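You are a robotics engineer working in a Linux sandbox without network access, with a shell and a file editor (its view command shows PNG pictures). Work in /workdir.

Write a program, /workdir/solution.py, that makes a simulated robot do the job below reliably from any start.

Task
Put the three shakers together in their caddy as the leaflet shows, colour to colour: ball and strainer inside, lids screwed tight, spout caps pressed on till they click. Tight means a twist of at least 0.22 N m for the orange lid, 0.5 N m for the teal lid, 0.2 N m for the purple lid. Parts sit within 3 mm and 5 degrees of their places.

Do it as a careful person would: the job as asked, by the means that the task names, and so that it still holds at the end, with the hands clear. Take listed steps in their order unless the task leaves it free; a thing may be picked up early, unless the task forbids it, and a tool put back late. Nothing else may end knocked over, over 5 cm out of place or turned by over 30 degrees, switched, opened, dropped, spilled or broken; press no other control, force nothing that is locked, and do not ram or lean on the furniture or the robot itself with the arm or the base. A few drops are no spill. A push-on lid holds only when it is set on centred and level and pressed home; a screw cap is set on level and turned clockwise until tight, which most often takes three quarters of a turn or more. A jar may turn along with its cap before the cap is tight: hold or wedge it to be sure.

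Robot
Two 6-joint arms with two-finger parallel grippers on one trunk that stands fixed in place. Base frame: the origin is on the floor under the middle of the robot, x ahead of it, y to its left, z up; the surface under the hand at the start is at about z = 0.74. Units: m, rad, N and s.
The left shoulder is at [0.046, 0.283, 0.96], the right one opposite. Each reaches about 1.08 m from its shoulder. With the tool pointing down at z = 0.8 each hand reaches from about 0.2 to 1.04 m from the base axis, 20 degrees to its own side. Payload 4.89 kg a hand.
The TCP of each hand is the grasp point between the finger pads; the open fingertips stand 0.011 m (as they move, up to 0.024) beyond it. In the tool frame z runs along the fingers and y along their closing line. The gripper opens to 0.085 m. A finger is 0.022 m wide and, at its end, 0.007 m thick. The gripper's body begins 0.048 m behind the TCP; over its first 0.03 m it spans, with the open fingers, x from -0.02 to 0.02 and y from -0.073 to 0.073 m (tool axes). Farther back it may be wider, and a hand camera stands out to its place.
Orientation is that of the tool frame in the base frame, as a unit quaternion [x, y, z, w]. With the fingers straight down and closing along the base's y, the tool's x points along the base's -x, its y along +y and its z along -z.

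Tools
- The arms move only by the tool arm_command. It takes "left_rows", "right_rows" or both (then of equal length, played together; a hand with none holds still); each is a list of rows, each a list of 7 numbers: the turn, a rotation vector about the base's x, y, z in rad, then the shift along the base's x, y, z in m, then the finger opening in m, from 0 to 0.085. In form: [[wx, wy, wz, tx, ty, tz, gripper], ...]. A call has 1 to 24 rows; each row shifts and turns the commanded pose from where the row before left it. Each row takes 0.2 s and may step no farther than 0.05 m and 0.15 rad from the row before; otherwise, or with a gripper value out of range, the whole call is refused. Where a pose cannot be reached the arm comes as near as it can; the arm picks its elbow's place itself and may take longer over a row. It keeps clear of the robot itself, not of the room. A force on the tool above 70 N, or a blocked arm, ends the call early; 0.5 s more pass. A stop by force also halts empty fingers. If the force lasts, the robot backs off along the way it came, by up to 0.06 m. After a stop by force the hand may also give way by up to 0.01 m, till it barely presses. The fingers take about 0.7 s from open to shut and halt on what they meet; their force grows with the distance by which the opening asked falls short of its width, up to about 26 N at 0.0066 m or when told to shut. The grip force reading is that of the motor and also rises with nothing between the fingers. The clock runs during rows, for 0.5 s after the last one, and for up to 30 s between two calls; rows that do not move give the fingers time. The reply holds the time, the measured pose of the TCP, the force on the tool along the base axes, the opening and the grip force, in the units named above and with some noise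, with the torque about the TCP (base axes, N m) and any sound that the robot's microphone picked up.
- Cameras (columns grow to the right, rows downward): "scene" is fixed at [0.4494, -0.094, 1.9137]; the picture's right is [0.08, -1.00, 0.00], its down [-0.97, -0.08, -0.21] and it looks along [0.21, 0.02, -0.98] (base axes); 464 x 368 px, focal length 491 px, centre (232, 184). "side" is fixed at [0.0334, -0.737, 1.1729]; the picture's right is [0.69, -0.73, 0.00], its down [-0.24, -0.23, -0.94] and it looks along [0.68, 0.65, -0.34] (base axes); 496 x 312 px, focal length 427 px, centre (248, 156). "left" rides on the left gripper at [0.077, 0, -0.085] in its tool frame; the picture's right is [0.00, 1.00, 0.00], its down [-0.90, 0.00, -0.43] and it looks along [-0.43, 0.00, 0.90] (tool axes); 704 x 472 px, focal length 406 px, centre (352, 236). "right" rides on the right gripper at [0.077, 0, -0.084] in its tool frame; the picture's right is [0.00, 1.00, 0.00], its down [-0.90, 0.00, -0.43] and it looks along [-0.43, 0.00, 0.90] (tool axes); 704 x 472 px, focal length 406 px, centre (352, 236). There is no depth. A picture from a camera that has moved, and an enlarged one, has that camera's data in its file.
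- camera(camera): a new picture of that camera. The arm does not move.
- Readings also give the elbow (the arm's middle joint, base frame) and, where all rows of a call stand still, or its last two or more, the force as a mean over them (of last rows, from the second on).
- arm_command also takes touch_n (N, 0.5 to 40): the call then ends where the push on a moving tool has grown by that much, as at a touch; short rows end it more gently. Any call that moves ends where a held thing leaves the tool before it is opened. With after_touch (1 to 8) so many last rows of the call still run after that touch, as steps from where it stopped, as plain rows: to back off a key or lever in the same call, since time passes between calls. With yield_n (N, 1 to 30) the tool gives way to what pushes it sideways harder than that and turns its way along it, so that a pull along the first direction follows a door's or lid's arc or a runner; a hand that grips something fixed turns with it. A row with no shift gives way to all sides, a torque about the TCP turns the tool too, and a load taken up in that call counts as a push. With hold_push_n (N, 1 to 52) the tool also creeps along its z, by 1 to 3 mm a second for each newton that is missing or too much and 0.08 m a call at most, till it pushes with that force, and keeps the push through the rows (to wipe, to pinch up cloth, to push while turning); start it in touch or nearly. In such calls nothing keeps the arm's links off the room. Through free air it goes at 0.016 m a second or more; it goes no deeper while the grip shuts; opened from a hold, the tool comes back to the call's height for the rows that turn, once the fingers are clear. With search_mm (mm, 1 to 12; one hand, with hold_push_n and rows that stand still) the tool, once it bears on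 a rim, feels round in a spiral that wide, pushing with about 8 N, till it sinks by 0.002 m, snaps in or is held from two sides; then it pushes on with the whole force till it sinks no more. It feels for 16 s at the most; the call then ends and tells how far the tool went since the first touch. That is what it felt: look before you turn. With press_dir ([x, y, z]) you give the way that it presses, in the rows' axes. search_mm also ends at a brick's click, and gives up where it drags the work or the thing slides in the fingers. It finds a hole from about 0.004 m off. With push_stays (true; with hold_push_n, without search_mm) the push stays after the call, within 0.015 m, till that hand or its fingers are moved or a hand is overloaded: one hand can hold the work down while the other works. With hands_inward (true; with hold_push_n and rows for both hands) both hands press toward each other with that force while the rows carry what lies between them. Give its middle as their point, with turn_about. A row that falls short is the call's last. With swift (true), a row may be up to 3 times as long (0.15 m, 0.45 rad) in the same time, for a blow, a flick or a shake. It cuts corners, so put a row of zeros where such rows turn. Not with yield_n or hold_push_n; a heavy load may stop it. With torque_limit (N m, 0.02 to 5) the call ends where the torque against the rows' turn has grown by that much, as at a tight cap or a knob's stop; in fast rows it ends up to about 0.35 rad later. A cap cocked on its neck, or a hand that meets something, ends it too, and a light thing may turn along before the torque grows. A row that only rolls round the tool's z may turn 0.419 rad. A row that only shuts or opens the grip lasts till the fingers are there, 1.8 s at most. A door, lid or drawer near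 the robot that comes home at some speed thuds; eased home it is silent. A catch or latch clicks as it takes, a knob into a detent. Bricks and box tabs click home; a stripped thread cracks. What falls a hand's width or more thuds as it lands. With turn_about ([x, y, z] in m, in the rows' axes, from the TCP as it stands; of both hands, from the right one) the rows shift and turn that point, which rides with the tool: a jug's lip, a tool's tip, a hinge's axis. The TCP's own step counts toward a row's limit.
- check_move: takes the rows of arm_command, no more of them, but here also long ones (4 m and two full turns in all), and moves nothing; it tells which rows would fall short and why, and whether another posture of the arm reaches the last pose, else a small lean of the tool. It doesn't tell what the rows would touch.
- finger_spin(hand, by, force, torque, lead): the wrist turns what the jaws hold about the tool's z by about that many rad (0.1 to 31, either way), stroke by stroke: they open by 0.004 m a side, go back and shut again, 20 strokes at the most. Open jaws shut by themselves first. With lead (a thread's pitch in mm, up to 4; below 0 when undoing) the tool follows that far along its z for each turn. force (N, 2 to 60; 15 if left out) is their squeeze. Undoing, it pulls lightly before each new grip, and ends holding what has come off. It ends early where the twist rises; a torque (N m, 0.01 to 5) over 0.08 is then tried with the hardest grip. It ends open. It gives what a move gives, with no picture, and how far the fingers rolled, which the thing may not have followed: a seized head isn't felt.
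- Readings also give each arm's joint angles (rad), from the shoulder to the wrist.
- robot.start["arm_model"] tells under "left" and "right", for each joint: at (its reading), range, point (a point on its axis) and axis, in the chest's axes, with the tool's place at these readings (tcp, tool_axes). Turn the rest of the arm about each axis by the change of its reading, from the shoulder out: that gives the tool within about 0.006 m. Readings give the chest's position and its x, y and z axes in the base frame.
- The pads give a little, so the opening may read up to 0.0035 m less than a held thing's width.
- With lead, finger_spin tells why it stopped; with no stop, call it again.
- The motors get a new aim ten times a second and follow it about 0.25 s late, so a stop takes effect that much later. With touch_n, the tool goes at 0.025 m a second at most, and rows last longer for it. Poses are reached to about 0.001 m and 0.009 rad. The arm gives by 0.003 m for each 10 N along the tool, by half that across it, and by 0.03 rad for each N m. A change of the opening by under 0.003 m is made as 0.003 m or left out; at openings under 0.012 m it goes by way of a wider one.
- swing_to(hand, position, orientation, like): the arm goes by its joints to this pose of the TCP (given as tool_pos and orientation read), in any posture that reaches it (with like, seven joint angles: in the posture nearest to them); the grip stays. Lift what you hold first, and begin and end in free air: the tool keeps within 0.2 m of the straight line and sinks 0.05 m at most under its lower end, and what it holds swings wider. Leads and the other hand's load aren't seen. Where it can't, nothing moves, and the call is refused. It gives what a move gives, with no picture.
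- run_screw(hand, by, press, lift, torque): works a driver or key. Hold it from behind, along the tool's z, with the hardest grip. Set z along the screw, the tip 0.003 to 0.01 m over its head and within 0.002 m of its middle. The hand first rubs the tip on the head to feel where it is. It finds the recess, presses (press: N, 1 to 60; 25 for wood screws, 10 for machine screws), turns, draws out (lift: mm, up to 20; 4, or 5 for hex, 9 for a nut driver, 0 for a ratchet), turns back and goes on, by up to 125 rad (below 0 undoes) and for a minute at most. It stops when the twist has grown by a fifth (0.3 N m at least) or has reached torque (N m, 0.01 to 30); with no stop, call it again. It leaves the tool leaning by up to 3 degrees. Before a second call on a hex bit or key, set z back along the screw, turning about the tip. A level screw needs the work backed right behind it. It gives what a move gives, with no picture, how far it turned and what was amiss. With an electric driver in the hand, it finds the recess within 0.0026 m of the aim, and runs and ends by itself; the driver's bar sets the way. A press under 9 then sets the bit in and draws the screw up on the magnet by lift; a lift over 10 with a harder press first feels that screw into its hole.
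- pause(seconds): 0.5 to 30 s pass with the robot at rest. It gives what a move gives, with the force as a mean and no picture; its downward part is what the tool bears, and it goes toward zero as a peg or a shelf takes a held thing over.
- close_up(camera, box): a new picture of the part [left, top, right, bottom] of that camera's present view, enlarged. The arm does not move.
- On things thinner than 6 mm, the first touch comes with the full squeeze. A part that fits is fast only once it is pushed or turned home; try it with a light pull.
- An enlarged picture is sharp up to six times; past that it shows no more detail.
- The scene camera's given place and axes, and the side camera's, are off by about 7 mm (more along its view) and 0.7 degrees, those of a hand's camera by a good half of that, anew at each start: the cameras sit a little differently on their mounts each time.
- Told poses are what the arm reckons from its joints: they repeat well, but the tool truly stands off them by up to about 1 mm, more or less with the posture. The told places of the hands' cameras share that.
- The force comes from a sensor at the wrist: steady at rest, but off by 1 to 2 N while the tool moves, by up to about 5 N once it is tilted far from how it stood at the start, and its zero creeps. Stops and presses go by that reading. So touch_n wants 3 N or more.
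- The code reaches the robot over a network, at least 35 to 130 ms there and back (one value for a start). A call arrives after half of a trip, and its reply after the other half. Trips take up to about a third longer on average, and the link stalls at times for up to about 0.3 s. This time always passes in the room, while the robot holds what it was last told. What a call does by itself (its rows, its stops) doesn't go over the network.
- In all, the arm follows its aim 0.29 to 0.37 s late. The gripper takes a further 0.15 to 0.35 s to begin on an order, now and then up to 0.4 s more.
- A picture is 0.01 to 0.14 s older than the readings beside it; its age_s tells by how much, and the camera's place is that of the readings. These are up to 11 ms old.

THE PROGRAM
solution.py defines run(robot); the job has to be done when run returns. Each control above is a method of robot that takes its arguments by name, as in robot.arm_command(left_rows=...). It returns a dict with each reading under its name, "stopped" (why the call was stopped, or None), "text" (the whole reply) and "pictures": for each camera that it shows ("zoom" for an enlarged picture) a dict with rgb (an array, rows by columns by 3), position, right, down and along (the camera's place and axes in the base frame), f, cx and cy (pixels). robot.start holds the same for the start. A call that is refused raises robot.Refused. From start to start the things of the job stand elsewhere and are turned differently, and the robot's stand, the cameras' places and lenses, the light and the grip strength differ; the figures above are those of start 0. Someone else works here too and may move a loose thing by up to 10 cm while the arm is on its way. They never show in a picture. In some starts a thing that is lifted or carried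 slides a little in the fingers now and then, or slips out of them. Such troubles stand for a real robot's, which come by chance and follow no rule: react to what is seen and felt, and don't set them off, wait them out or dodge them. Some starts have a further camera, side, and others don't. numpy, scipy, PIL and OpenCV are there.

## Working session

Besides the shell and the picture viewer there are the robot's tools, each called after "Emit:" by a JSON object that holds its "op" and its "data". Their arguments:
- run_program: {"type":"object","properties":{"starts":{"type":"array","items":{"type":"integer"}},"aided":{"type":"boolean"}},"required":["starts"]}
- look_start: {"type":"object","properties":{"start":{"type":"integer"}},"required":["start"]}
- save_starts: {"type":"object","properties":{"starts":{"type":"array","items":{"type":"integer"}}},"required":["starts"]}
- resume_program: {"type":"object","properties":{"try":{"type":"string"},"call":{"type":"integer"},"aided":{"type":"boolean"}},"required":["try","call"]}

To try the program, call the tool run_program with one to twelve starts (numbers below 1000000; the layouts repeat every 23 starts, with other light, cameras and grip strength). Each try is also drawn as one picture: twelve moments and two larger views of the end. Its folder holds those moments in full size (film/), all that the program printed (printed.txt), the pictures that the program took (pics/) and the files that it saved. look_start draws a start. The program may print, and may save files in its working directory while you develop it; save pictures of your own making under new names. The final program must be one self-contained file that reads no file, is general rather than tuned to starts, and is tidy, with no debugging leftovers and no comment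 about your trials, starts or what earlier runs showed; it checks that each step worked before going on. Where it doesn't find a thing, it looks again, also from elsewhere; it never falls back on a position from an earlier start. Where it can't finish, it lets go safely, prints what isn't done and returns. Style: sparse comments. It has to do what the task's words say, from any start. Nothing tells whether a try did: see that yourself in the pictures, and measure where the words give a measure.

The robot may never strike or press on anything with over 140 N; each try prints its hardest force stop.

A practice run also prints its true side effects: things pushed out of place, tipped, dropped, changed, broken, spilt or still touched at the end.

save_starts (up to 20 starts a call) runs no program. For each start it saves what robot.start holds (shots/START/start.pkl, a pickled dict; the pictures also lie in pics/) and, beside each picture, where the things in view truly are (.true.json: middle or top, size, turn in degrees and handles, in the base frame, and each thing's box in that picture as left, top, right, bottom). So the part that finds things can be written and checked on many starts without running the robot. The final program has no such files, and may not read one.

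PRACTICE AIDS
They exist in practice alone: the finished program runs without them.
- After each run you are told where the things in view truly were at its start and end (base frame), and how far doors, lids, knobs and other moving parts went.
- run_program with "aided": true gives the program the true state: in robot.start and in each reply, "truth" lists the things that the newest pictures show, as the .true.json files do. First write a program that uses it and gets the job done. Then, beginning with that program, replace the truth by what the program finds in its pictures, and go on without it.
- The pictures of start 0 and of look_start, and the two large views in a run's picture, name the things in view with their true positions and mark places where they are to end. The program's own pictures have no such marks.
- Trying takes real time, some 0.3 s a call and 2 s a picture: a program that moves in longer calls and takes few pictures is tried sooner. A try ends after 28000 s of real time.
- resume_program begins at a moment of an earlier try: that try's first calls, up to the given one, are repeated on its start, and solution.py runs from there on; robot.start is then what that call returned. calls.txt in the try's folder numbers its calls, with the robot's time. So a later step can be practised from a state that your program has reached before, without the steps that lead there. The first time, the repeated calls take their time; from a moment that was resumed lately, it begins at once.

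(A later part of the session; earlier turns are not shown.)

Emit:
{"op": "run_program", "data": {"starts": [1014,1015,1016,1017,1020,1021,1024,1026,1029,1031,1032,1033]}}

```text
start 1014: the program ran to its end; ended at 1051 s after 593 calls; force stops 0; side effects: none; picture: runs/024_start1014/film.png
truly, at the start (base frame, m): shaker caddy middle [0.583, -0.153, 0.766], turned -91.0 degrees; orange shaker cup middle [0.584, 0.239, 0.803], turned 74.0 degrees; mixing ball middle [0.518, -0.389, 0.763], turned -105.0 degrees; white strainer middle [0.525, 0.047, 0.759], turned -55.0 degrees; teal shaker cup middle [0.673, 0.252, 0.803], turned 156.0 degrees; mixing ball middle [0.709, -0.412, 0.763], turned -115.0 degrees; white strainer middle [0.42, -0.027, 0.751], turned -173.0 degrees; purple shaker cup middle [0.658, 0.088, 0.803], turned -53.0 degrees; mixing ball middle [0.63, -0.415, 0.763], turned 120.0 degrees; white strainer middle [0.512, 0.154, 0.759], turned 110.0 degrees; orange lid middle [0.657, -0.491, 0.77], turned -155.0 degrees; orange spout cap middle [0.663, -0.236, 0.757], turned 87.0 degrees; teal lid middle [0.766, -0.521, 0.762], turned -144.0 degrees; teal spout cap middle [0.676, -0.337, 0.757], turned -128.0 degrees; purple lid middle [0.493, -0.661, 0.762], turned -176.0 degrees; purple spout cap middle [0.538, -0.328, 0.757], turned -169.0 degrees
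truly, at the end (base frame, m): shaker caddy middle [0.585, -0.151, 0.766], turned -92.0 degrees; orange shaker cup middle [0.588, -0.055, 0.809], turned 4.0 degrees; mixing ball middle [0.587, -0.242, 0.773], turned 161.0 degrees; white strainer middle [0.583, -0.246, 0.867], turned -105.0 degrees; teal shaker cup middle [0.585, -0.15, 0.809], turned 44.0 degrees; mixing ball middle [0.594, -0.051, 0.773], turned 148.0 degrees; white strainer middle [0.588, -0.055, 0.867], turned 151.0 degrees; purple shaker cup middle [0.582, -0.246, 0.809], turned -85.0 degrees; mixing ball middle [0.591, -0.148, 0.773], turned 43.0 degrees; white strainer middle [0.585, -0.151, 0.867], turned 40.0 degrees; orange lid middle [0.588, -0.055, 0.874], turned -52.0 degrees; orange spout cap middle [0.588, -0.055, 0.893], turned -54.0 degrees; teal lid middle [0.585, -0.15, 0.875], turned -17.0 degrees; teal spout cap middle [0.585, -0.15, 0.893], turned -138.0 degrees; purple lid middle [0.582, -0.246, 0.874], turned -84.0 degrees; purple spout cap middle [0.582, -0.246, 0.893], turned 169.0 degrees
the fingers missed the white strainer
orange shaker: done, lid tight at 0.65 N m
teal shaker: done, lid tight at 0.89 N m
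purple shaker: done, lid tight at 0.61 N m
[sim 1051 s, calls 594, pictures 131, real 1498 s, cpu 94 s]

start 1015: the program ran to its end; ended at 1015 s after 544 calls; force stops 0; side effects: none; picture: runs/024_start1015/film.png
truly, at the start (base frame, m): shaker caddy middle [0.645, -0.07, 0.766], turned -90.0 degrees; orange shaker cup middle [0.865, 0.284, 0.795], turned -67.0 degrees; mixing ball middle [0.568, -0.421, 0.763], turned -4.0 degrees; white strainer middle [0.476, 0.102, 0.751], turned -115.0 degrees; teal shaker cup middle [0.707, 0.333, 0.803], turned -104.0 degrees; mixing ball middle [0.596, -0.534, 0.755], turned -18.0 degrees; white strainer middle [0.544, -0.024, 0.759], turned -38.0 degrees; purple shaker cup middle [0.746, 0.062, 0.803], turned -76.0 degrees; mixing ball middle [0.509, -0.423, 0.755], turned 96.0 degrees; white strainer middle [0.581, 0.355, 0.759], turned -132.0 degrees; orange lid middle [0.734, -0.499, 0.77], turned 28.0 degrees; orange spout cap middle [0.597, -0.474, 0.757], turned -14.0 degrees; teal lid middle [0.748, -0.267, 0.77], turned 96.0 degrees; teal spout cap middle [0.543, -0.49, 0.757], turned 116.0 degrees; purple lid middle [0.758, -0.362, 0.77], turned 81.0 degrees; purple spout cap middle [0.54, -0.118, 0.757], turned -62.0 degrees
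truly, at the end (base frame, m): shaker caddy middle [0.646, -0.07, 0.766], turned -90.0 degrees; orange shaker cup middle [0.647, 0.025, 0.809], turned 122.0 degrees; mixing ball middle [0.647, -0.065, 0.773], turned -157.0 degrees; white strainer middle [0.647, -0.166, 0.867], turned 138.0 degrees; teal shaker cup middle [0.645, -0.07, 0.809], turned 75.0 degrees; mixing ball middle [0.647, -0.168, 0.773], turned -129.0 degrees; white strainer middle [0.646, 0.026, 0.867], turned -140.0 degrees; purple shaker cup middle [0.646, -0.165, 0.809], turned 168.0 degrees; mixing ball middle [0.646, 0.023, 0.773], turned -45.0 degrees; white strainer middle [0.644, -0.069, 0.867], turned 72.0 degrees; orange lid middle [0.647, 0.025, 0.874], turned 64.0 degrees; orange spout cap middle [0.647, 0.025, 0.893], turned -5.0 degrees; teal lid middle [0.645, -0.07, 0.875], turned 88.0 degrees; teal spout cap middle [0.645, -0.07, 0.893], turned 126.0 degrees; purple lid middle [0.646, -0.165, 0.874], turned 83.0 degrees; purple spout cap middle [0.646, -0.165, 0.893], turned -90.0 degrees
orange shaker: done, lid tight at 0.78 N m
teal shaker: done, lid tight at 0.88 N m
purple shaker: done, lid tight at 0.67 N m
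[sim 1015 s, calls 545, pictures 115, real 1406 s, cpu 87 s]

start 1016: the program ran to its end; ended at 990 s after 529 calls; force stops 0; side effects: none; picture: runs/024_start1016/film.png
truly, at the start (base frame, m): shaker caddy middle [0.595, -0.07, 0.766], turned -90.0 degrees; orange shaker cup middle [0.637, 0.304, 0.803], turned -15.0 degrees; mixing ball middle [0.676, -0.032, 0.763], turned 133.0 degrees; white strainer middle [0.529, 0.115, 0.759], turned -166.0 degrees; teal shaker cup middle [0.523, 0.436, 0.795], turned 137.0 degrees; mixing ball middle [0.585, -0.451, 0.767], turned -57.0 degrees; white strainer middle [0.477, -0.049, 0.759], turned -126.0 degrees; purple shaker cup middle [0.66, 0.118, 0.803], turned 104.0 degrees; mixing ball middle [0.541, -0.248, 0.763], turned 91.0 degrees; white strainer middle [0.529, 0.31, 0.759], turned 14.0 degrees; orange lid middle [0.734, -0.525, 0.767], turned -171.0 degrees; orange spout cap middle [0.755, -0.394, 0.753], turned -44.0 degrees; teal lid middle [0.688, -0.275, 0.77], turned -90.0 degrees; teal spout cap middle [0.55, -0.355, 0.757], turned 12.0 degrees; purple lid middle [0.397, -0.261, 0.762], turned 88.0 degrees; purple spout cap middle [0.601, -0.241, 0.757], turned 96.0 degrees
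truly, at the end (base frame, m): shaker caddy middle [0.596, -0.07, 0.766], turned -90.0 degrees; orange shaker cup middle [0.596, 0.024, 0.809], turned 177.0 degrees; mixing ball middle [0.599, -0.171, 0.773], turned -165.0 degrees; white strainer middle [0.596, -0.071, 0.867], turned 72.0 degrees; teal shaker cup middle [0.597, -0.071, 0.809], turned -46.0 degrees; mixing ball middle [0.602, -0.074, 0.773], turned 153.0 degrees; white strainer middle [0.596, 0.023, 0.867], turned 137.0 degrees; purple shaker cup middle [0.597, -0.165, 0.809], turned -9.0 degrees; mixing ball middle [0.596, 0.019, 0.773], turned -73.0 degrees; white strainer middle [0.597, -0.166, 0.867], turned -111.0 degrees; orange lid middle [0.596, 0.024, 0.874], turned -153.0 degrees; orange spout cap middle [0.596, 0.024, 0.893], turned -54.0 degrees; teal lid middle [0.597, -0.071, 0.875], turned -66.0 degrees; teal spout cap middle [0.597, -0.071, 0.893], turned 4.0 degrees; purple lid middle [0.597, -0.165, 0.874], turned 78.0 degrees; purple spout cap middle [0.597, -0.165, 0.893], turned 53.0 degrees
orange shaker: done, lid tight at 1.12 N m
teal shaker: done, lid tight at 0.88 N m
purple shaker: done, lid tight at 0.75 N m
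[sim 990 s, calls 530, pictures 115, real 1372 s, cpu 90 s]

start 1017: the program ran to its end; ended at 1051 s after 569 calls; force stops 0; side effects: none; picture: runs/024_start1017/film.png
truly, at the start (base frame, m): shaker caddy middle [0.695, 0.03, 0.766], turned -90.0 degrees; orange shaker cup middle [0.496, 0.122, 0.766], turned 89.0 degrees; mixing ball middle [0.55, -0.139, 0.755], turned 172.0 degrees; white strainer middle [0.486, 0.208, 0.751], turned 21.0 degrees; teal shaker cup middle [0.789, 0.445, 0.803], turned -90.0 degrees; mixing ball middle [0.728, -0.119, 0.763], turned -17.0 degrees; white strainer middle [0.648, 0.25, 0.759], turned -23.0 degrees; purple shaker cup middle [0.712, 0.444, 0.803], turned 13.0 degrees; mixing ball middle [0.839, -0.331, 0.763], turned -99.0 degrees; white strainer middle [0.752, 0.359, 0.759], turned -74.0 degrees; orange lid middle [0.673, -0.415, 0.768], turned 75.0 degrees; orange spout cap middle [0.838, -0.437, 0.749], turned 153.0 degrees; teal lid middle [0.788, -0.175, 0.77], turned -90.0 degrees; teal spout cap middle [0.565, -0.309, 0.753], turned -163.0 degrees; purple lid middle [0.764, -0.322, 0.77], turned -178.0 degrees; purple spout cap middle [0.564, -0.354, 0.753], turned -61.0 degrees
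truly, at the end (base frame, m): shaker caddy middle [0.696, 0.03, 0.766], turned -90.0 degrees; orange shaker cup middle [0.697, 0.126, 0.809], turned 153.0 degrees; mixing ball middle [0.697, 0.124, 0.773], turned -1.0 degrees; white strainer middle [0.696, 0.028, 0.867], turned -111.0 degrees; teal shaker cup middle [0.697, 0.029, 0.809], turned 103.0 degrees; mixing ball middle [0.699, -0.07, 0.773], turned 95.0 degrees; white strainer middle [0.696, 0.127, 0.867], turned -147.0 degrees; purple shaker cup middle [0.697, -0.065, 0.809], turned -162.0 degrees; mixing ball middle [0.7, 0.024, 0.773], turned 92.0 degrees; white strainer middle [0.696, -0.065, 0.867], turned 149.0 degrees; orange lid middle [0.697, 0.126, 0.874], turned 80.0 degrees; orange spout cap middle [0.697, 0.126, 0.893], turned 154.0 degrees; teal lid middle [0.697, 0.029, 0.875], turned -109.0 degrees; teal spout cap middle [0.697, 0.029, 0.893], turned -173.0 degrees; purple lid middle [0.697, -0.065, 0.874], turned -144.0 degrees; purple spout cap middle [0.697, -0.065, 0.893], turned -116.0 degrees
orange shaker: done, lid tight at 0.87 N m
teal shaker: done, lid tight at 0.90 N m
purple shaker: done, lid tight at 0.68 N m
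[sim 1051 s, calls 570, pictures 120, real 1518 s, cpu 97 s]

start 1020: the program ran to its end; ended at 977 s after 545 calls; force stops 0; side effects: none; picture: runs/024_start1020/film.png
truly, at the start (base frame, m): shaker caddy middle [0.638, -0.121, 0.766], turned -89.0 degrees; orange shaker cup middle [0.546, -0.115, 0.803], turned 148.0 degrees; mixing ball middle [0.578, -0.43, 0.763], turned 39.0 degrees; white strainer middle [0.502, 0.211, 0.756], turned -98.0 degrees; teal shaker cup middle [0.823, 0.242, 0.795], turned 159.0 degrees; mixing ball middle [0.79, -0.404, 0.763], turned 23.0 degrees; white strainer middle [0.441, -0.004, 0.751], turned -1.0 degrees; purple shaker cup middle [0.668, 0.104, 0.803], turned 27.0 degrees; mixing ball middle [0.537, -0.274, 0.763], turned -70.0 degrees; white strainer middle [0.708, 0.289, 0.759], turned -170.0 degrees; orange lid middle [0.506, -0.435, 0.768], turned -92.0 degrees; orange spout cap middle [0.894, -0.529, 0.749], turned -172.0 degrees; teal lid middle [0.738, -0.309, 0.77], turned 116.0 degrees; teal spout cap middle [0.724, -0.417, 0.757], turned 17.0 degrees; purple lid middle [0.58, -0.627, 0.762], turned 73.0 degrees; purple spout cap middle [0.722, -0.147, 0.757], turned -142.0 degrees
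truly, at the end (base frame, m): shaker caddy middle [0.639, -0.121, 0.766], turned -90.0 degrees; orange shaker cup middle [0.638, -0.025, 0.809], turned 52.0 degrees; mixing ball middle [0.641, -0.216, 0.773], turned -106.0 degrees; white strainer middle [0.638, -0.025, 0.867], turned 142.0 degrees; teal shaker cup middle [0.639, -0.122, 0.809], turned 15.0 degrees; mixing ball middle [0.634, -0.124, 0.773], turned -106.0 degrees; white strainer middle [0.639, -0.122, 0.867], turned -72.0 degrees; purple shaker cup middle [0.64, -0.215, 0.809], turned -96.0 degrees; mixing ball middle [0.641, -0.026, 0.773], turned 126.0 degrees; white strainer middle [0.64, -0.216, 0.867], turned 49.0 degrees; orange lid middle [0.638, -0.025, 0.874], turned -57.0 degrees; orange spout cap middle [0.638, -0.025, 0.893], turned -164.0 degrees; teal lid middle [0.639, -0.122, 0.875], turned 144.0 degrees; teal spout cap middle [0.639, -0.122, 0.893], turned 19.0 degrees; purple lid middle [0.64, -0.215, 0.874], turned 124.0 degrees; purple spout cap middle [0.64, -0.215, 0.893], turned 150.0 degrees
orange shaker: done, lid tight at 0.68 N m
teal shaker: done, lid tight at 0.88 N m
purple shaker: done, lid tight at 0.74 N m
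[sim 977 s, calls 546, pictures 117, real 1419 s, cpu 96 s]

start 1021: the program ran to its end; ended at 1122 s after 611 calls; force stops 0; side effects: none; picture: runs/024_start1021/film.png
truly, at the start (base frame, m): shaker caddy middle [0.595, 0.03, 0.766], turned -90.0 degrees; orange shaker cup middle [0.508, 0.536, 0.795], turned 48.0 degrees; mixing ball middle [0.44, -0.15, 0.755], turned -44.0 degrees; white strainer middle [0.863, 0.396, 0.751], turned 28.0 degrees; teal shaker cup middle [0.813, 0.511, 0.795], turned -56.0 degrees; mixing ball middle [0.495, 0.06, 0.763], turned -160.0 degrees; white strainer middle [0.598, 0.257, 0.759], turned 150.0 degrees; purple shaker cup middle [0.84, 0.292, 0.766], turned -86.0 degrees; mixing ball middle [0.741, -0.098, 0.763], turned 129.0 degrees; white strainer middle [0.506, 0.251, 0.759], turned 175.0 degrees; orange lid middle [0.683, -0.412, 0.768], turned 26.0 degrees; orange spout cap middle [0.572, -0.451, 0.749], turned -65.0 degrees; teal lid middle [0.722, -0.264, 0.77], turned 110.0 degrees; teal spout cap middle [0.714, -0.04, 0.757], turned 117.0 degrees; purple lid middle [0.451, -0.074, 0.767], turned 92.0 degrees; purple spout cap middle [0.647, -0.321, 0.757], turned 94.0 degrees
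truly, at the end (base frame, m): shaker caddy middle [0.597, 0.032, 0.766], turned -90.0 degrees; orange shaker cup middle [0.598, 0.128, 0.809], turned -116.0 degrees; mixing ball middle [0.602, 0.133, 0.773], turned 123.0 degrees; white strainer middle [0.597, -0.062, 0.867], turned -112.0 degrees; teal shaker cup middle [0.597, 0.033, 0.809], turned 104.0 degrees; mixing ball middle [0.596, -0.055, 0.773], turned 95.0 degrees; white strainer middle [0.599, 0.129, 0.867], turned 13.0 degrees; purple shaker cup middle [0.597, -0.062, 0.809], turned 21.0 degrees; mixing ball middle [0.599, 0.04, 0.773], turned 1.0 degrees; white strainer middle [0.596, 0.033, 0.867], turned 32.0 degrees; orange lid middle [0.598, 0.128, 0.874], turned 58.0 degrees; orange spout cap middle [0.598, 0.128, 0.893], turned -61.0 degrees; teal lid middle [0.597, 0.033, 0.875], turned 129.0 degrees; teal spout cap middle [0.597, 0.033, 0.893], turned 60.0 degrees; purple lid middle [0.597, -0.062, 0.874], turned 61.0 degrees; purple spout cap middle [0.597, -0.062, 0.893], turned 80.0 degrees
the fingers missed the teal cap
the teal cap is not where it was
orange shaker: done, lid tight at 0.62 N m
teal shaker: done, lid tight at 0.90 N m
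purple shaker: done, lid tight at 0.73 N m
[sim 1122 s, calls 612, pictures 131, real 1563 s, cpu 116 s]

start 1024: the program ran to its end; ended at 1075 s after 579 calls; force stops 0; side effects: none; picture: runs/024_start1024/film.png
truly, at the start (base frame, m): shaker caddy middle [0.645, -0.07, 0.766], turned -90.0 degrees; orange shaker cup middle [0.617, 0.174, 0.803], turned -116.0 degrees; mixing ball middle [0.669, -0.528, 0.755], turned -96.0 degrees; white strainer middle [0.675, 0.446, 0.751], turned -123.0 degrees; teal shaker cup middle [0.611, 0.293, 0.803], turned 73.0 degrees; mixing ball middle [0.75, -0.244, 0.763], turned 83.0 degrees; white strainer middle [0.55, 0.45, 0.751], turned 1.0 degrees; purple shaker cup middle [0.742, 0.093, 0.803], turned 123.0 degrees; mixing ball middle [0.811, -0.46, 0.755], turned 174.0 degrees; white strainer middle [0.858, 0.262, 0.751], turned 8.0 degrees; orange lid middle [0.808, -0.327, 0.768], turned 97.0 degrees; orange spout cap middle [0.71, -0.414, 0.757], turned -107.0 degrees; teal lid middle [0.385, -0.273, 0.762], turned 167.0 degrees; teal spout cap middle [0.516, -0.445, 0.754], turned -160.0 degrees; purple lid middle [0.745, -0.115, 0.77], turned 76.0 degrees; purple spout cap middle [0.549, 0.036, 0.757], turned 142.0 degrees
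truly, at the end (base frame, m): shaker caddy middle [0.647, -0.069, 0.766], turned -90.0 degrees; orange shaker cup middle [0.648, 0.027, 0.809], turned -176.0 degrees; mixing ball middle [0.649, -0.063, 0.773], turned -148.0 degrees; white strainer middle [0.647, -0.068, 0.867], turned 130.0 degrees; teal shaker cup middle [0.647, -0.069, 0.809], turned -44.0 degrees; mixing ball middle [0.649, -0.157, 0.773], turned -16.0 degrees; white strainer middle [0.649, 0.027, 0.867], turned -90.0 degrees; purple shaker cup middle [0.648, -0.163, 0.809], turned 33.0 degrees; mixing ball middle [0.652, 0.032, 0.773], turned 95.0 degrees; white strainer middle [0.648, -0.163, 0.867], turned -64.0 degrees; orange lid middle [0.648, 0.027, 0.874], turned 148.0 degrees; orange spout cap middle [0.648, 0.027, 0.893], turned -107.0 degrees; teal lid middle [0.647, -0.069, 0.875], turned -133.0 degrees; teal spout cap middle [0.647, -0.069, 0.893], turned -163.0 degrees; purple lid middle [0.648, -0.163, 0.874], turned 44.0 degrees; purple spout cap middle [0.648, -0.163, 0.893], turned -179.0 degrees
orange shaker: done, lid tight at 0.62 N m
teal shaker: done, lid tight at 0.89 N m
purple shaker: done, lid tight at 0.65 N m
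[sim 1075 s, calls 580, pictures 127, real 1619 s, cpu 98 s]

start 1026: the program ran to its end; ended at 1169 s after 635 calls; force stops 0; side effects: none; picture: runs/024_start1026/film.png
truly, at the start (base frame, m): shaker caddy middle [0.595, -0.12, 0.766], turned -90.0 degrees; orange shaker cup middle [0.48, -0.058, 0.803], turned 153.0 degrees; mixing ball middle [0.489, -0.377, 0.763], turned 94.0 degrees; white strainer middle [0.849, 0.13, 0.751], turned -90.0 degrees; teal shaker cup middle [0.394, 0.135, 0.766], turned 87.0 degrees; mixing ball middle [0.441, -0.356, 0.755], turned 81.0 degrees; white strainer middle [0.703, -0.014, 0.759], turned 176.0 degrees; purple shaker cup middle [0.43, 0.359, 0.795], turned 61.0 degrees; mixing ball middle [0.495, -0.313, 0.763], turned 114.0 degrees; white strainer middle [0.631, 0.318, 0.757], turned 42.0 degrees; orange lid middle [0.746, -0.554, 0.767], turned -137.0 degrees; orange spout cap middle [0.756, -0.426, 0.753], turned -47.0 degrees; teal lid middle [0.693, -0.31, 0.77], turned 100.0 degrees; teal spout cap middle [0.546, -0.352, 0.757], turned -103.0 degrees; purple lid middle [0.488, -0.549, 0.768], turned -87.0 degrees; purple spout cap middle [0.349, -0.224, 0.749], turned -112.0 degrees
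truly, at the end (base frame, m): shaker caddy middle [0.596, -0.12, 0.766], turned -90.0 degrees; orange shaker cup middle [0.597, -0.024, 0.809], turned 85.0 degrees; mixing ball middle [0.593, -0.209, 0.773], turned -29.0 degrees; teal shaker cup middle [0.597, -0.119, 0.809], turned 151.0 degrees; mixing ball middle [0.6, -0.028, 0.773], turned -28.0 degrees; white strainer middle [0.597, -0.215, 0.867], turned 98.0 degrees; purple shaker cup middle [0.597, -0.214, 0.809], turned 22.0 degrees; mixing ball middle [0.603, -0.12, 0.773], turned -17.0 degrees; white strainer middle [0.598, -0.119, 0.867], turned -41.0 degrees; orange lid middle [0.597, -0.024, 0.874], turned -90.0 degrees; orange spout cap middle [0.597, -0.024, 0.893], turned -55.0 degrees; teal lid middle [0.597, -0.119, 0.875], turned -172.0 degrees; teal spout cap middle [0.597, -0.119, 0.893], turned -109.0 degrees; purple lid middle [0.597, -0.214, 0.874], turned -12.0 degrees; purple spout cap middle [0.597, -0.214, 0.893], turned -150.0 degrees; ball rest middle [0.598, -0.415, 0.752], turned -90.0 degrees
the left arm stopped in row 15 (left hand): the held thing left the tool; the commanded pose is now the measured one
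orange shaker: done, lid tight at 0.60 N m
teal shaker: done, lid tight at 0.89 N m
purple shaker: done, lid tight at 0.67 N m
[sim 1168 s, calls 636, pictures 144, real 1566 s, cpu 119 s]

start 1029: the program ran to its end; ended at 1026 s after 569 calls; force stops 0; side effects: none; picture: runs/024_start1029/film.png
truly, at the start (base frame, m): shaker caddy middle [0.595, -0.07, 0.766], turned -90.0 degrees; orange shaker cup middle [0.822, 0.233, 0.766], turned 96.0 degrees; mixing ball middle [0.487, -0.073, 0.763], turned -22.0 degrees; white strainer middle [0.481, 0.017, 0.759], turned -29.0 degrees; teal shaker cup middle [0.732, 0.291, 0.803], turned 163.0 degrees; mixing ball middle [0.76, -0.472, 0.755], turned -25.0 degrees; white strainer middle [0.331, 0.05, 0.751], turned -109.0 degrees; purple shaker cup middle [0.658, 0.147, 0.803], turned 54.0 degrees; mixing ball middle [0.454, -0.27, 0.755], turned -174.0 degrees; white strainer middle [0.686, 0.426, 0.751], turned 48.0 degrees; orange lid middle [0.682, -0.363, 0.77], turned 75.0 degrees; orange spout cap middle [0.384, -0.431, 0.749], turned 158.0 degrees; teal lid middle [0.403, -0.186, 0.762], turned -29.0 degrees; teal spout cap middle [0.466, -0.468, 0.754], turned 157.0 degrees; purple lid middle [0.822, -0.392, 0.762], turned -100.0 degrees; purple spout cap middle [0.695, -0.453, 0.757], turned 77.0 degrees
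truly, at the end (base frame, m): shaker caddy middle [0.596, -0.07, 0.766], turned -90.0 degrees; orange shaker cup middle [0.598, 0.025, 0.809], turned 171.0 degrees; mixing ball middle [0.596, -0.158, 0.773], turned 152.0 degrees; white strainer middle [0.596, -0.164, 0.867], turned -130.0 degrees; teal shaker cup middle [0.597, -0.071, 0.809], turned -5.0 degrees; mixing ball middle [0.602, -0.074, 0.773], turned -175.0 degrees; white strainer middle [0.596, -0.071, 0.867], turned 157.0 degrees; purple shaker cup middle [0.596, -0.165, 0.809], turned -67.0 degrees; mixing ball middle [0.601, 0.031, 0.773], turned 9.0 degrees; white strainer middle [0.598, 0.026, 0.867], turned -101.0 degrees; orange lid middle [0.598, 0.025, 0.874], turned 102.0 degrees; orange spout cap middle [0.598, 0.025, 0.893], turned 163.0 degrees; teal lid middle [0.597, -0.071, 0.875], turned -55.0 degrees; teal spout cap middle [0.597, -0.071, 0.893], turned 144.0 degrees; purple lid middle [0.596, -0.165, 0.874], turned -73.0 degrees; purple spout cap middle [0.596, -0.165, 0.893], turned 80.0 degrees
orange shaker: done, lid tight at 0.65 N m
teal shaker: done, lid tight at 0.89 N m
purple shaker: done, lid tight at 0.61 N m
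[sim 1026 s, calls 570, pictures 121, real 1405 s, cpu 95 s]

start 1031: the program ran to its end; ended at 1028 s after 564 calls; force stops 0; side effects: none; picture: runs/024_start1031/film.png
truly, at the start (base frame, m): shaker caddy middle [0.695, -0.12, 0.766], turned -90.0 degrees; orange shaker cup middle [0.582, 0.287, 0.803], turned 150.0 degrees; mixing ball middle [0.751, -0.299, 0.763], turned 145.0 degrees; white strainer middle [0.761, 0.372, 0.751], turned -103.0 degrees; teal shaker cup middle [0.751, 0.275, 0.803], turned 77.0 degrees; mixing ball middle [0.561, -0.252, 0.755], turned -72.0 degrees; white strainer middle [0.862, 0.184, 0.755], turned 14.0 degrees; purple shaker cup middle [0.784, -0.124, 0.803], turned 172.0 degrees; mixing ball middle [0.584, -0.374, 0.763], turned -113.0 degrees; white strainer middle [0.577, 0.113, 0.759], turned -153.0 degrees; orange lid middle [0.642, -0.564, 0.768], turned 81.0 degrees; orange spout cap middle [0.448, -0.249, 0.749], turned -140.0 degrees; teal lid middle [0.762, -0.386, 0.77], turned 6.0 degrees; teal spout cap middle [0.603, -0.14, 0.757], turned -175.0 degrees; purple lid middle [0.848, -0.56, 0.767], turned -162.0 degrees; purple spout cap middle [0.609, -0.202, 0.757], turned 45.0 degrees
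truly, at the end (base frame, m): shaker caddy middle [0.696, -0.119, 0.766], turned -90.0 degrees; orange shaker cup middle [0.698, -0.023, 0.809], turned 23.0 degrees; mixing ball middle [0.699, -0.208, 0.773], turned -11.0 degrees; white strainer middle [0.696, -0.119, 0.867], turned 104.0 degrees; teal shaker cup middle [0.696, -0.118, 0.809], turned -106.0 degrees; mixing ball middle [0.698, -0.017, 0.773], turned 147.0 degrees; white strainer middle [0.697, -0.213, 0.867], turned 47.0 degrees; purple shaker cup middle [0.697, -0.214, 0.809], turned 3.0 degrees; mixing ball middle [0.697, -0.112, 0.773], turned 86.0 degrees; white strainer middle [0.697, -0.024, 0.867], turned 94.0 degrees; orange lid middle [0.698, -0.023, 0.874], turned 125.0 degrees; orange spout cap middle [0.698, -0.023, 0.893], turned -160.0 degrees; teal lid middle [0.696, -0.118, 0.875], turned 27.0 degrees; teal spout cap middle [0.696, -0.118, 0.893], turned -151.0 degrees; purple lid middle [0.697, -0.214, 0.874], turned -151.0 degrees; purple spout cap middle [0.697, -0.214, 0.893], turned 6.0 degrees
orange shaker: done, lid tight at 0.61 N m
teal shaker: done, lid tight at 0.91 N m
purple shaker: done, lid tight at 0.60 N m
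[sim 1028 s, calls 565, pictures 118, real 1416 s, cpu 99 s]

start 1032: the program ran to its end; ended at 952 s after 536 calls; force stops 0; side effects: none; picture: runs/024_start1032/film.png
truly, at the start (base frame, m): shaker caddy middle [0.595, -0.17, 0.766], turned -90.0 degrees; orange shaker cup middle [0.517, 0.072, 0.803], turned -149.0 degrees; mixing ball middle [0.589, -0.351, 0.763], turned 38.0 degrees; white strainer middle [0.77, 0.113, 0.751], turned 23.0 degrees; teal shaker cup middle [0.613, 0.342, 0.795], turned -125.0 degrees; mixing ball middle [0.699, -0.23, 0.763], turned 131.0 degrees; white strainer middle [0.468, -0.181, 0.757], turned 30.0 degrees; purple shaker cup middle [0.422, -0.017, 0.795], turned 73.0 degrees; mixing ball middle [0.598, -0.465, 0.768], turned -26.0 degrees; white strainer middle [0.514, 0.209, 0.759], turned -4.0 degrees; orange lid middle [0.744, -0.555, 0.77], turned -143.0 degrees; orange spout cap middle [0.366, -0.41, 0.749], turned 18.0 degrees; teal lid middle [0.45, -0.379, 0.767], turned -83.0 degrees; teal spout cap middle [0.699, -0.315, 0.757], turned -150.0 degrees; purple lid middle [0.691, -0.398, 0.77], turned 84.0 degrees; purple spout cap middle [0.489, -0.25, 0.757], turned 80.0 degrees
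truly, at the end (base frame, m): shaker caddy middle [0.596, -0.17, 0.766], turned -90.0 degrees; orange shaker cup middle [0.597, -0.074, 0.809], turned 97.0 degrees; mixing ball middle [0.596, -0.175, 0.773], turned -159.0 degrees; white strainer middle [0.597, -0.169, 0.867], turned -111.0 degrees; teal shaker cup middle [0.597, -0.17, 0.809], turned 61.0 degrees; mixing ball middle [0.598, -0.258, 0.773], turned -77.0 degrees; white strainer middle [0.596, -0.073, 0.867], turned -152.0 degrees; purple shaker cup middle [0.596, -0.265, 0.809], turned -20.0 degrees; mixing ball middle [0.601, -0.078, 0.773], turned -167.0 degrees; orange lid middle [0.597, -0.074, 0.874], turned -102.0 degrees; orange spout cap middle [0.597, -0.074, 0.893], turned 15.0 degrees; teal lid middle [0.597, -0.17, 0.875], turned -85.0 degrees; teal spout cap middle [0.597, -0.17, 0.893], turned -166.0 degrees; purple lid middle [0.596, -0.265, 0.874], turned 122.0 degrees; purple spout cap middle [0.596, -0.265, 0.893], turned 63.0 degrees; ball rest middle [0.598, -0.465, 0.752], turned -90.0 degrees
orange shaker: done, lid tight at 0.63 N m
teal shaker: done, lid tight at 0.89 N m
purple shaker: done, lid tight at 0.68 N m
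[sim 952 s, calls 537, pictures 115, real 1315 s, cpu 87 s]

start 1033: the program ran to its end; ended at 845 s after 435 calls; force stops 0; side effects: none; picture: runs/024_start1033/film.png
truly, at the start (base frame, m): shaker caddy middle [0.645, -0.12, 0.766], turned -90.0 degrees; orange shaker cup middle [0.561, -0.054, 0.803], turned -95.0 degrees; mixing ball middle [0.496, -0.162, 0.755], turned -147.0 degrees; white strainer middle [0.469, 0.005, 0.751], turned 38.0 degrees; teal shaker cup middle [0.887, 0.119, 0.765], turned 83.0 degrees; mixing ball middle [0.557, -0.185, 0.763], turned -178.0 degrees; white strainer middle [0.954, 0.255, 0.752], turned 180.0 degrees; purple shaker cup middle [0.537, 0.156, 0.803], turned -44.0 degrees; mixing ball middle [0.757, -0.602, 0.755], turned 107.0 degrees; white strainer middle [0.712, 0.252, 0.759], turned 26.0 degrees; orange lid middle [0.504, -0.416, 0.767], turned 35.0 degrees; orange spout cap middle [0.59, -0.582, 0.749], turned -82.0 degrees; teal lid middle [0.769, -0.523, 0.77], turned -57.0 degrees; teal spout cap middle [0.37, -0.511, 0.749], turned -79.0 degrees; purple lid middle [0.743, -0.366, 0.77], turned -134.0 degrees; purple spout cap middle [0.483, -0.223, 0.749], turned 46.0 degrees
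truly, at the end (base frame, m): shaker caddy middle [0.646, -0.12, 0.766], turned -90.0 degrees; orange shaker cup middle [0.647, -0.024, 0.809], turned 166.0 degrees; mixing ball middle [0.65, -0.019, 0.773], turned 38.0 degrees; white strainer middle [0.646, -0.215, 0.867], turned -59.0 degrees; teal shaker cup middle [0.887, 0.119, 0.765], turned 83.0 degrees; mixing ball middle [0.648, -0.208, 0.773], turned 8.0 degrees; white strainer middle [0.954, 0.255, 0.752], turned 180.0 degrees; purple shaker cup middle [0.646, -0.214, 0.809], turned -165.0 degrees; mixing ball middle [0.757, -0.602, 0.755], turned 107.0 degrees; white strainer middle [0.647, -0.025, 0.867], turned -106.0 degrees; orange lid middle [0.647, -0.024, 0.874], turned 72.0 degrees; orange spout cap middle [0.647, -0.024, 0.893], turned -38.0 degrees; teal lid middle [0.769, -0.523, 0.77], turned -57.0 degrees; teal spout cap middle [0.37, -0.511, 0.749], turned -79.0 degrees; purple lid middle [0.646, -0.214, 0.874], turned -105.0 degrees; purple spout cap middle [0.646, -0.214, 0.893], turned 23.0 degrees
there is no room to grasp the teal cup
there is no room to grasp the teal cup
there is no room to grasp the teal cup
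there is no room to grasp the teal cup
there is no room to grasp the teal cup
there is no room to grasp the teal cup
there is no room to grasp the teal cup
there is no room to grasp the teal cup
there is no room to grasp the teal cup
there is no room to grasp the teal cup
there is no room to grasp the teal cup
there is no room to grasp the teal cup
there is no room to grasp the teal cup
there is no room to grasp the teal cup
there is no room to grasp the teal cup
there is no room to grasp the teal cup
orange shaker: done, lid tight at 0.74 N m
teal shaker: not done: cup, ball, strainer, lid, twist, cap, click
purple shaker: done, lid tight at 0.65 N m
[sim 844 s, calls 436, pictures 113, real 1254 s, cpu 149 s]
```

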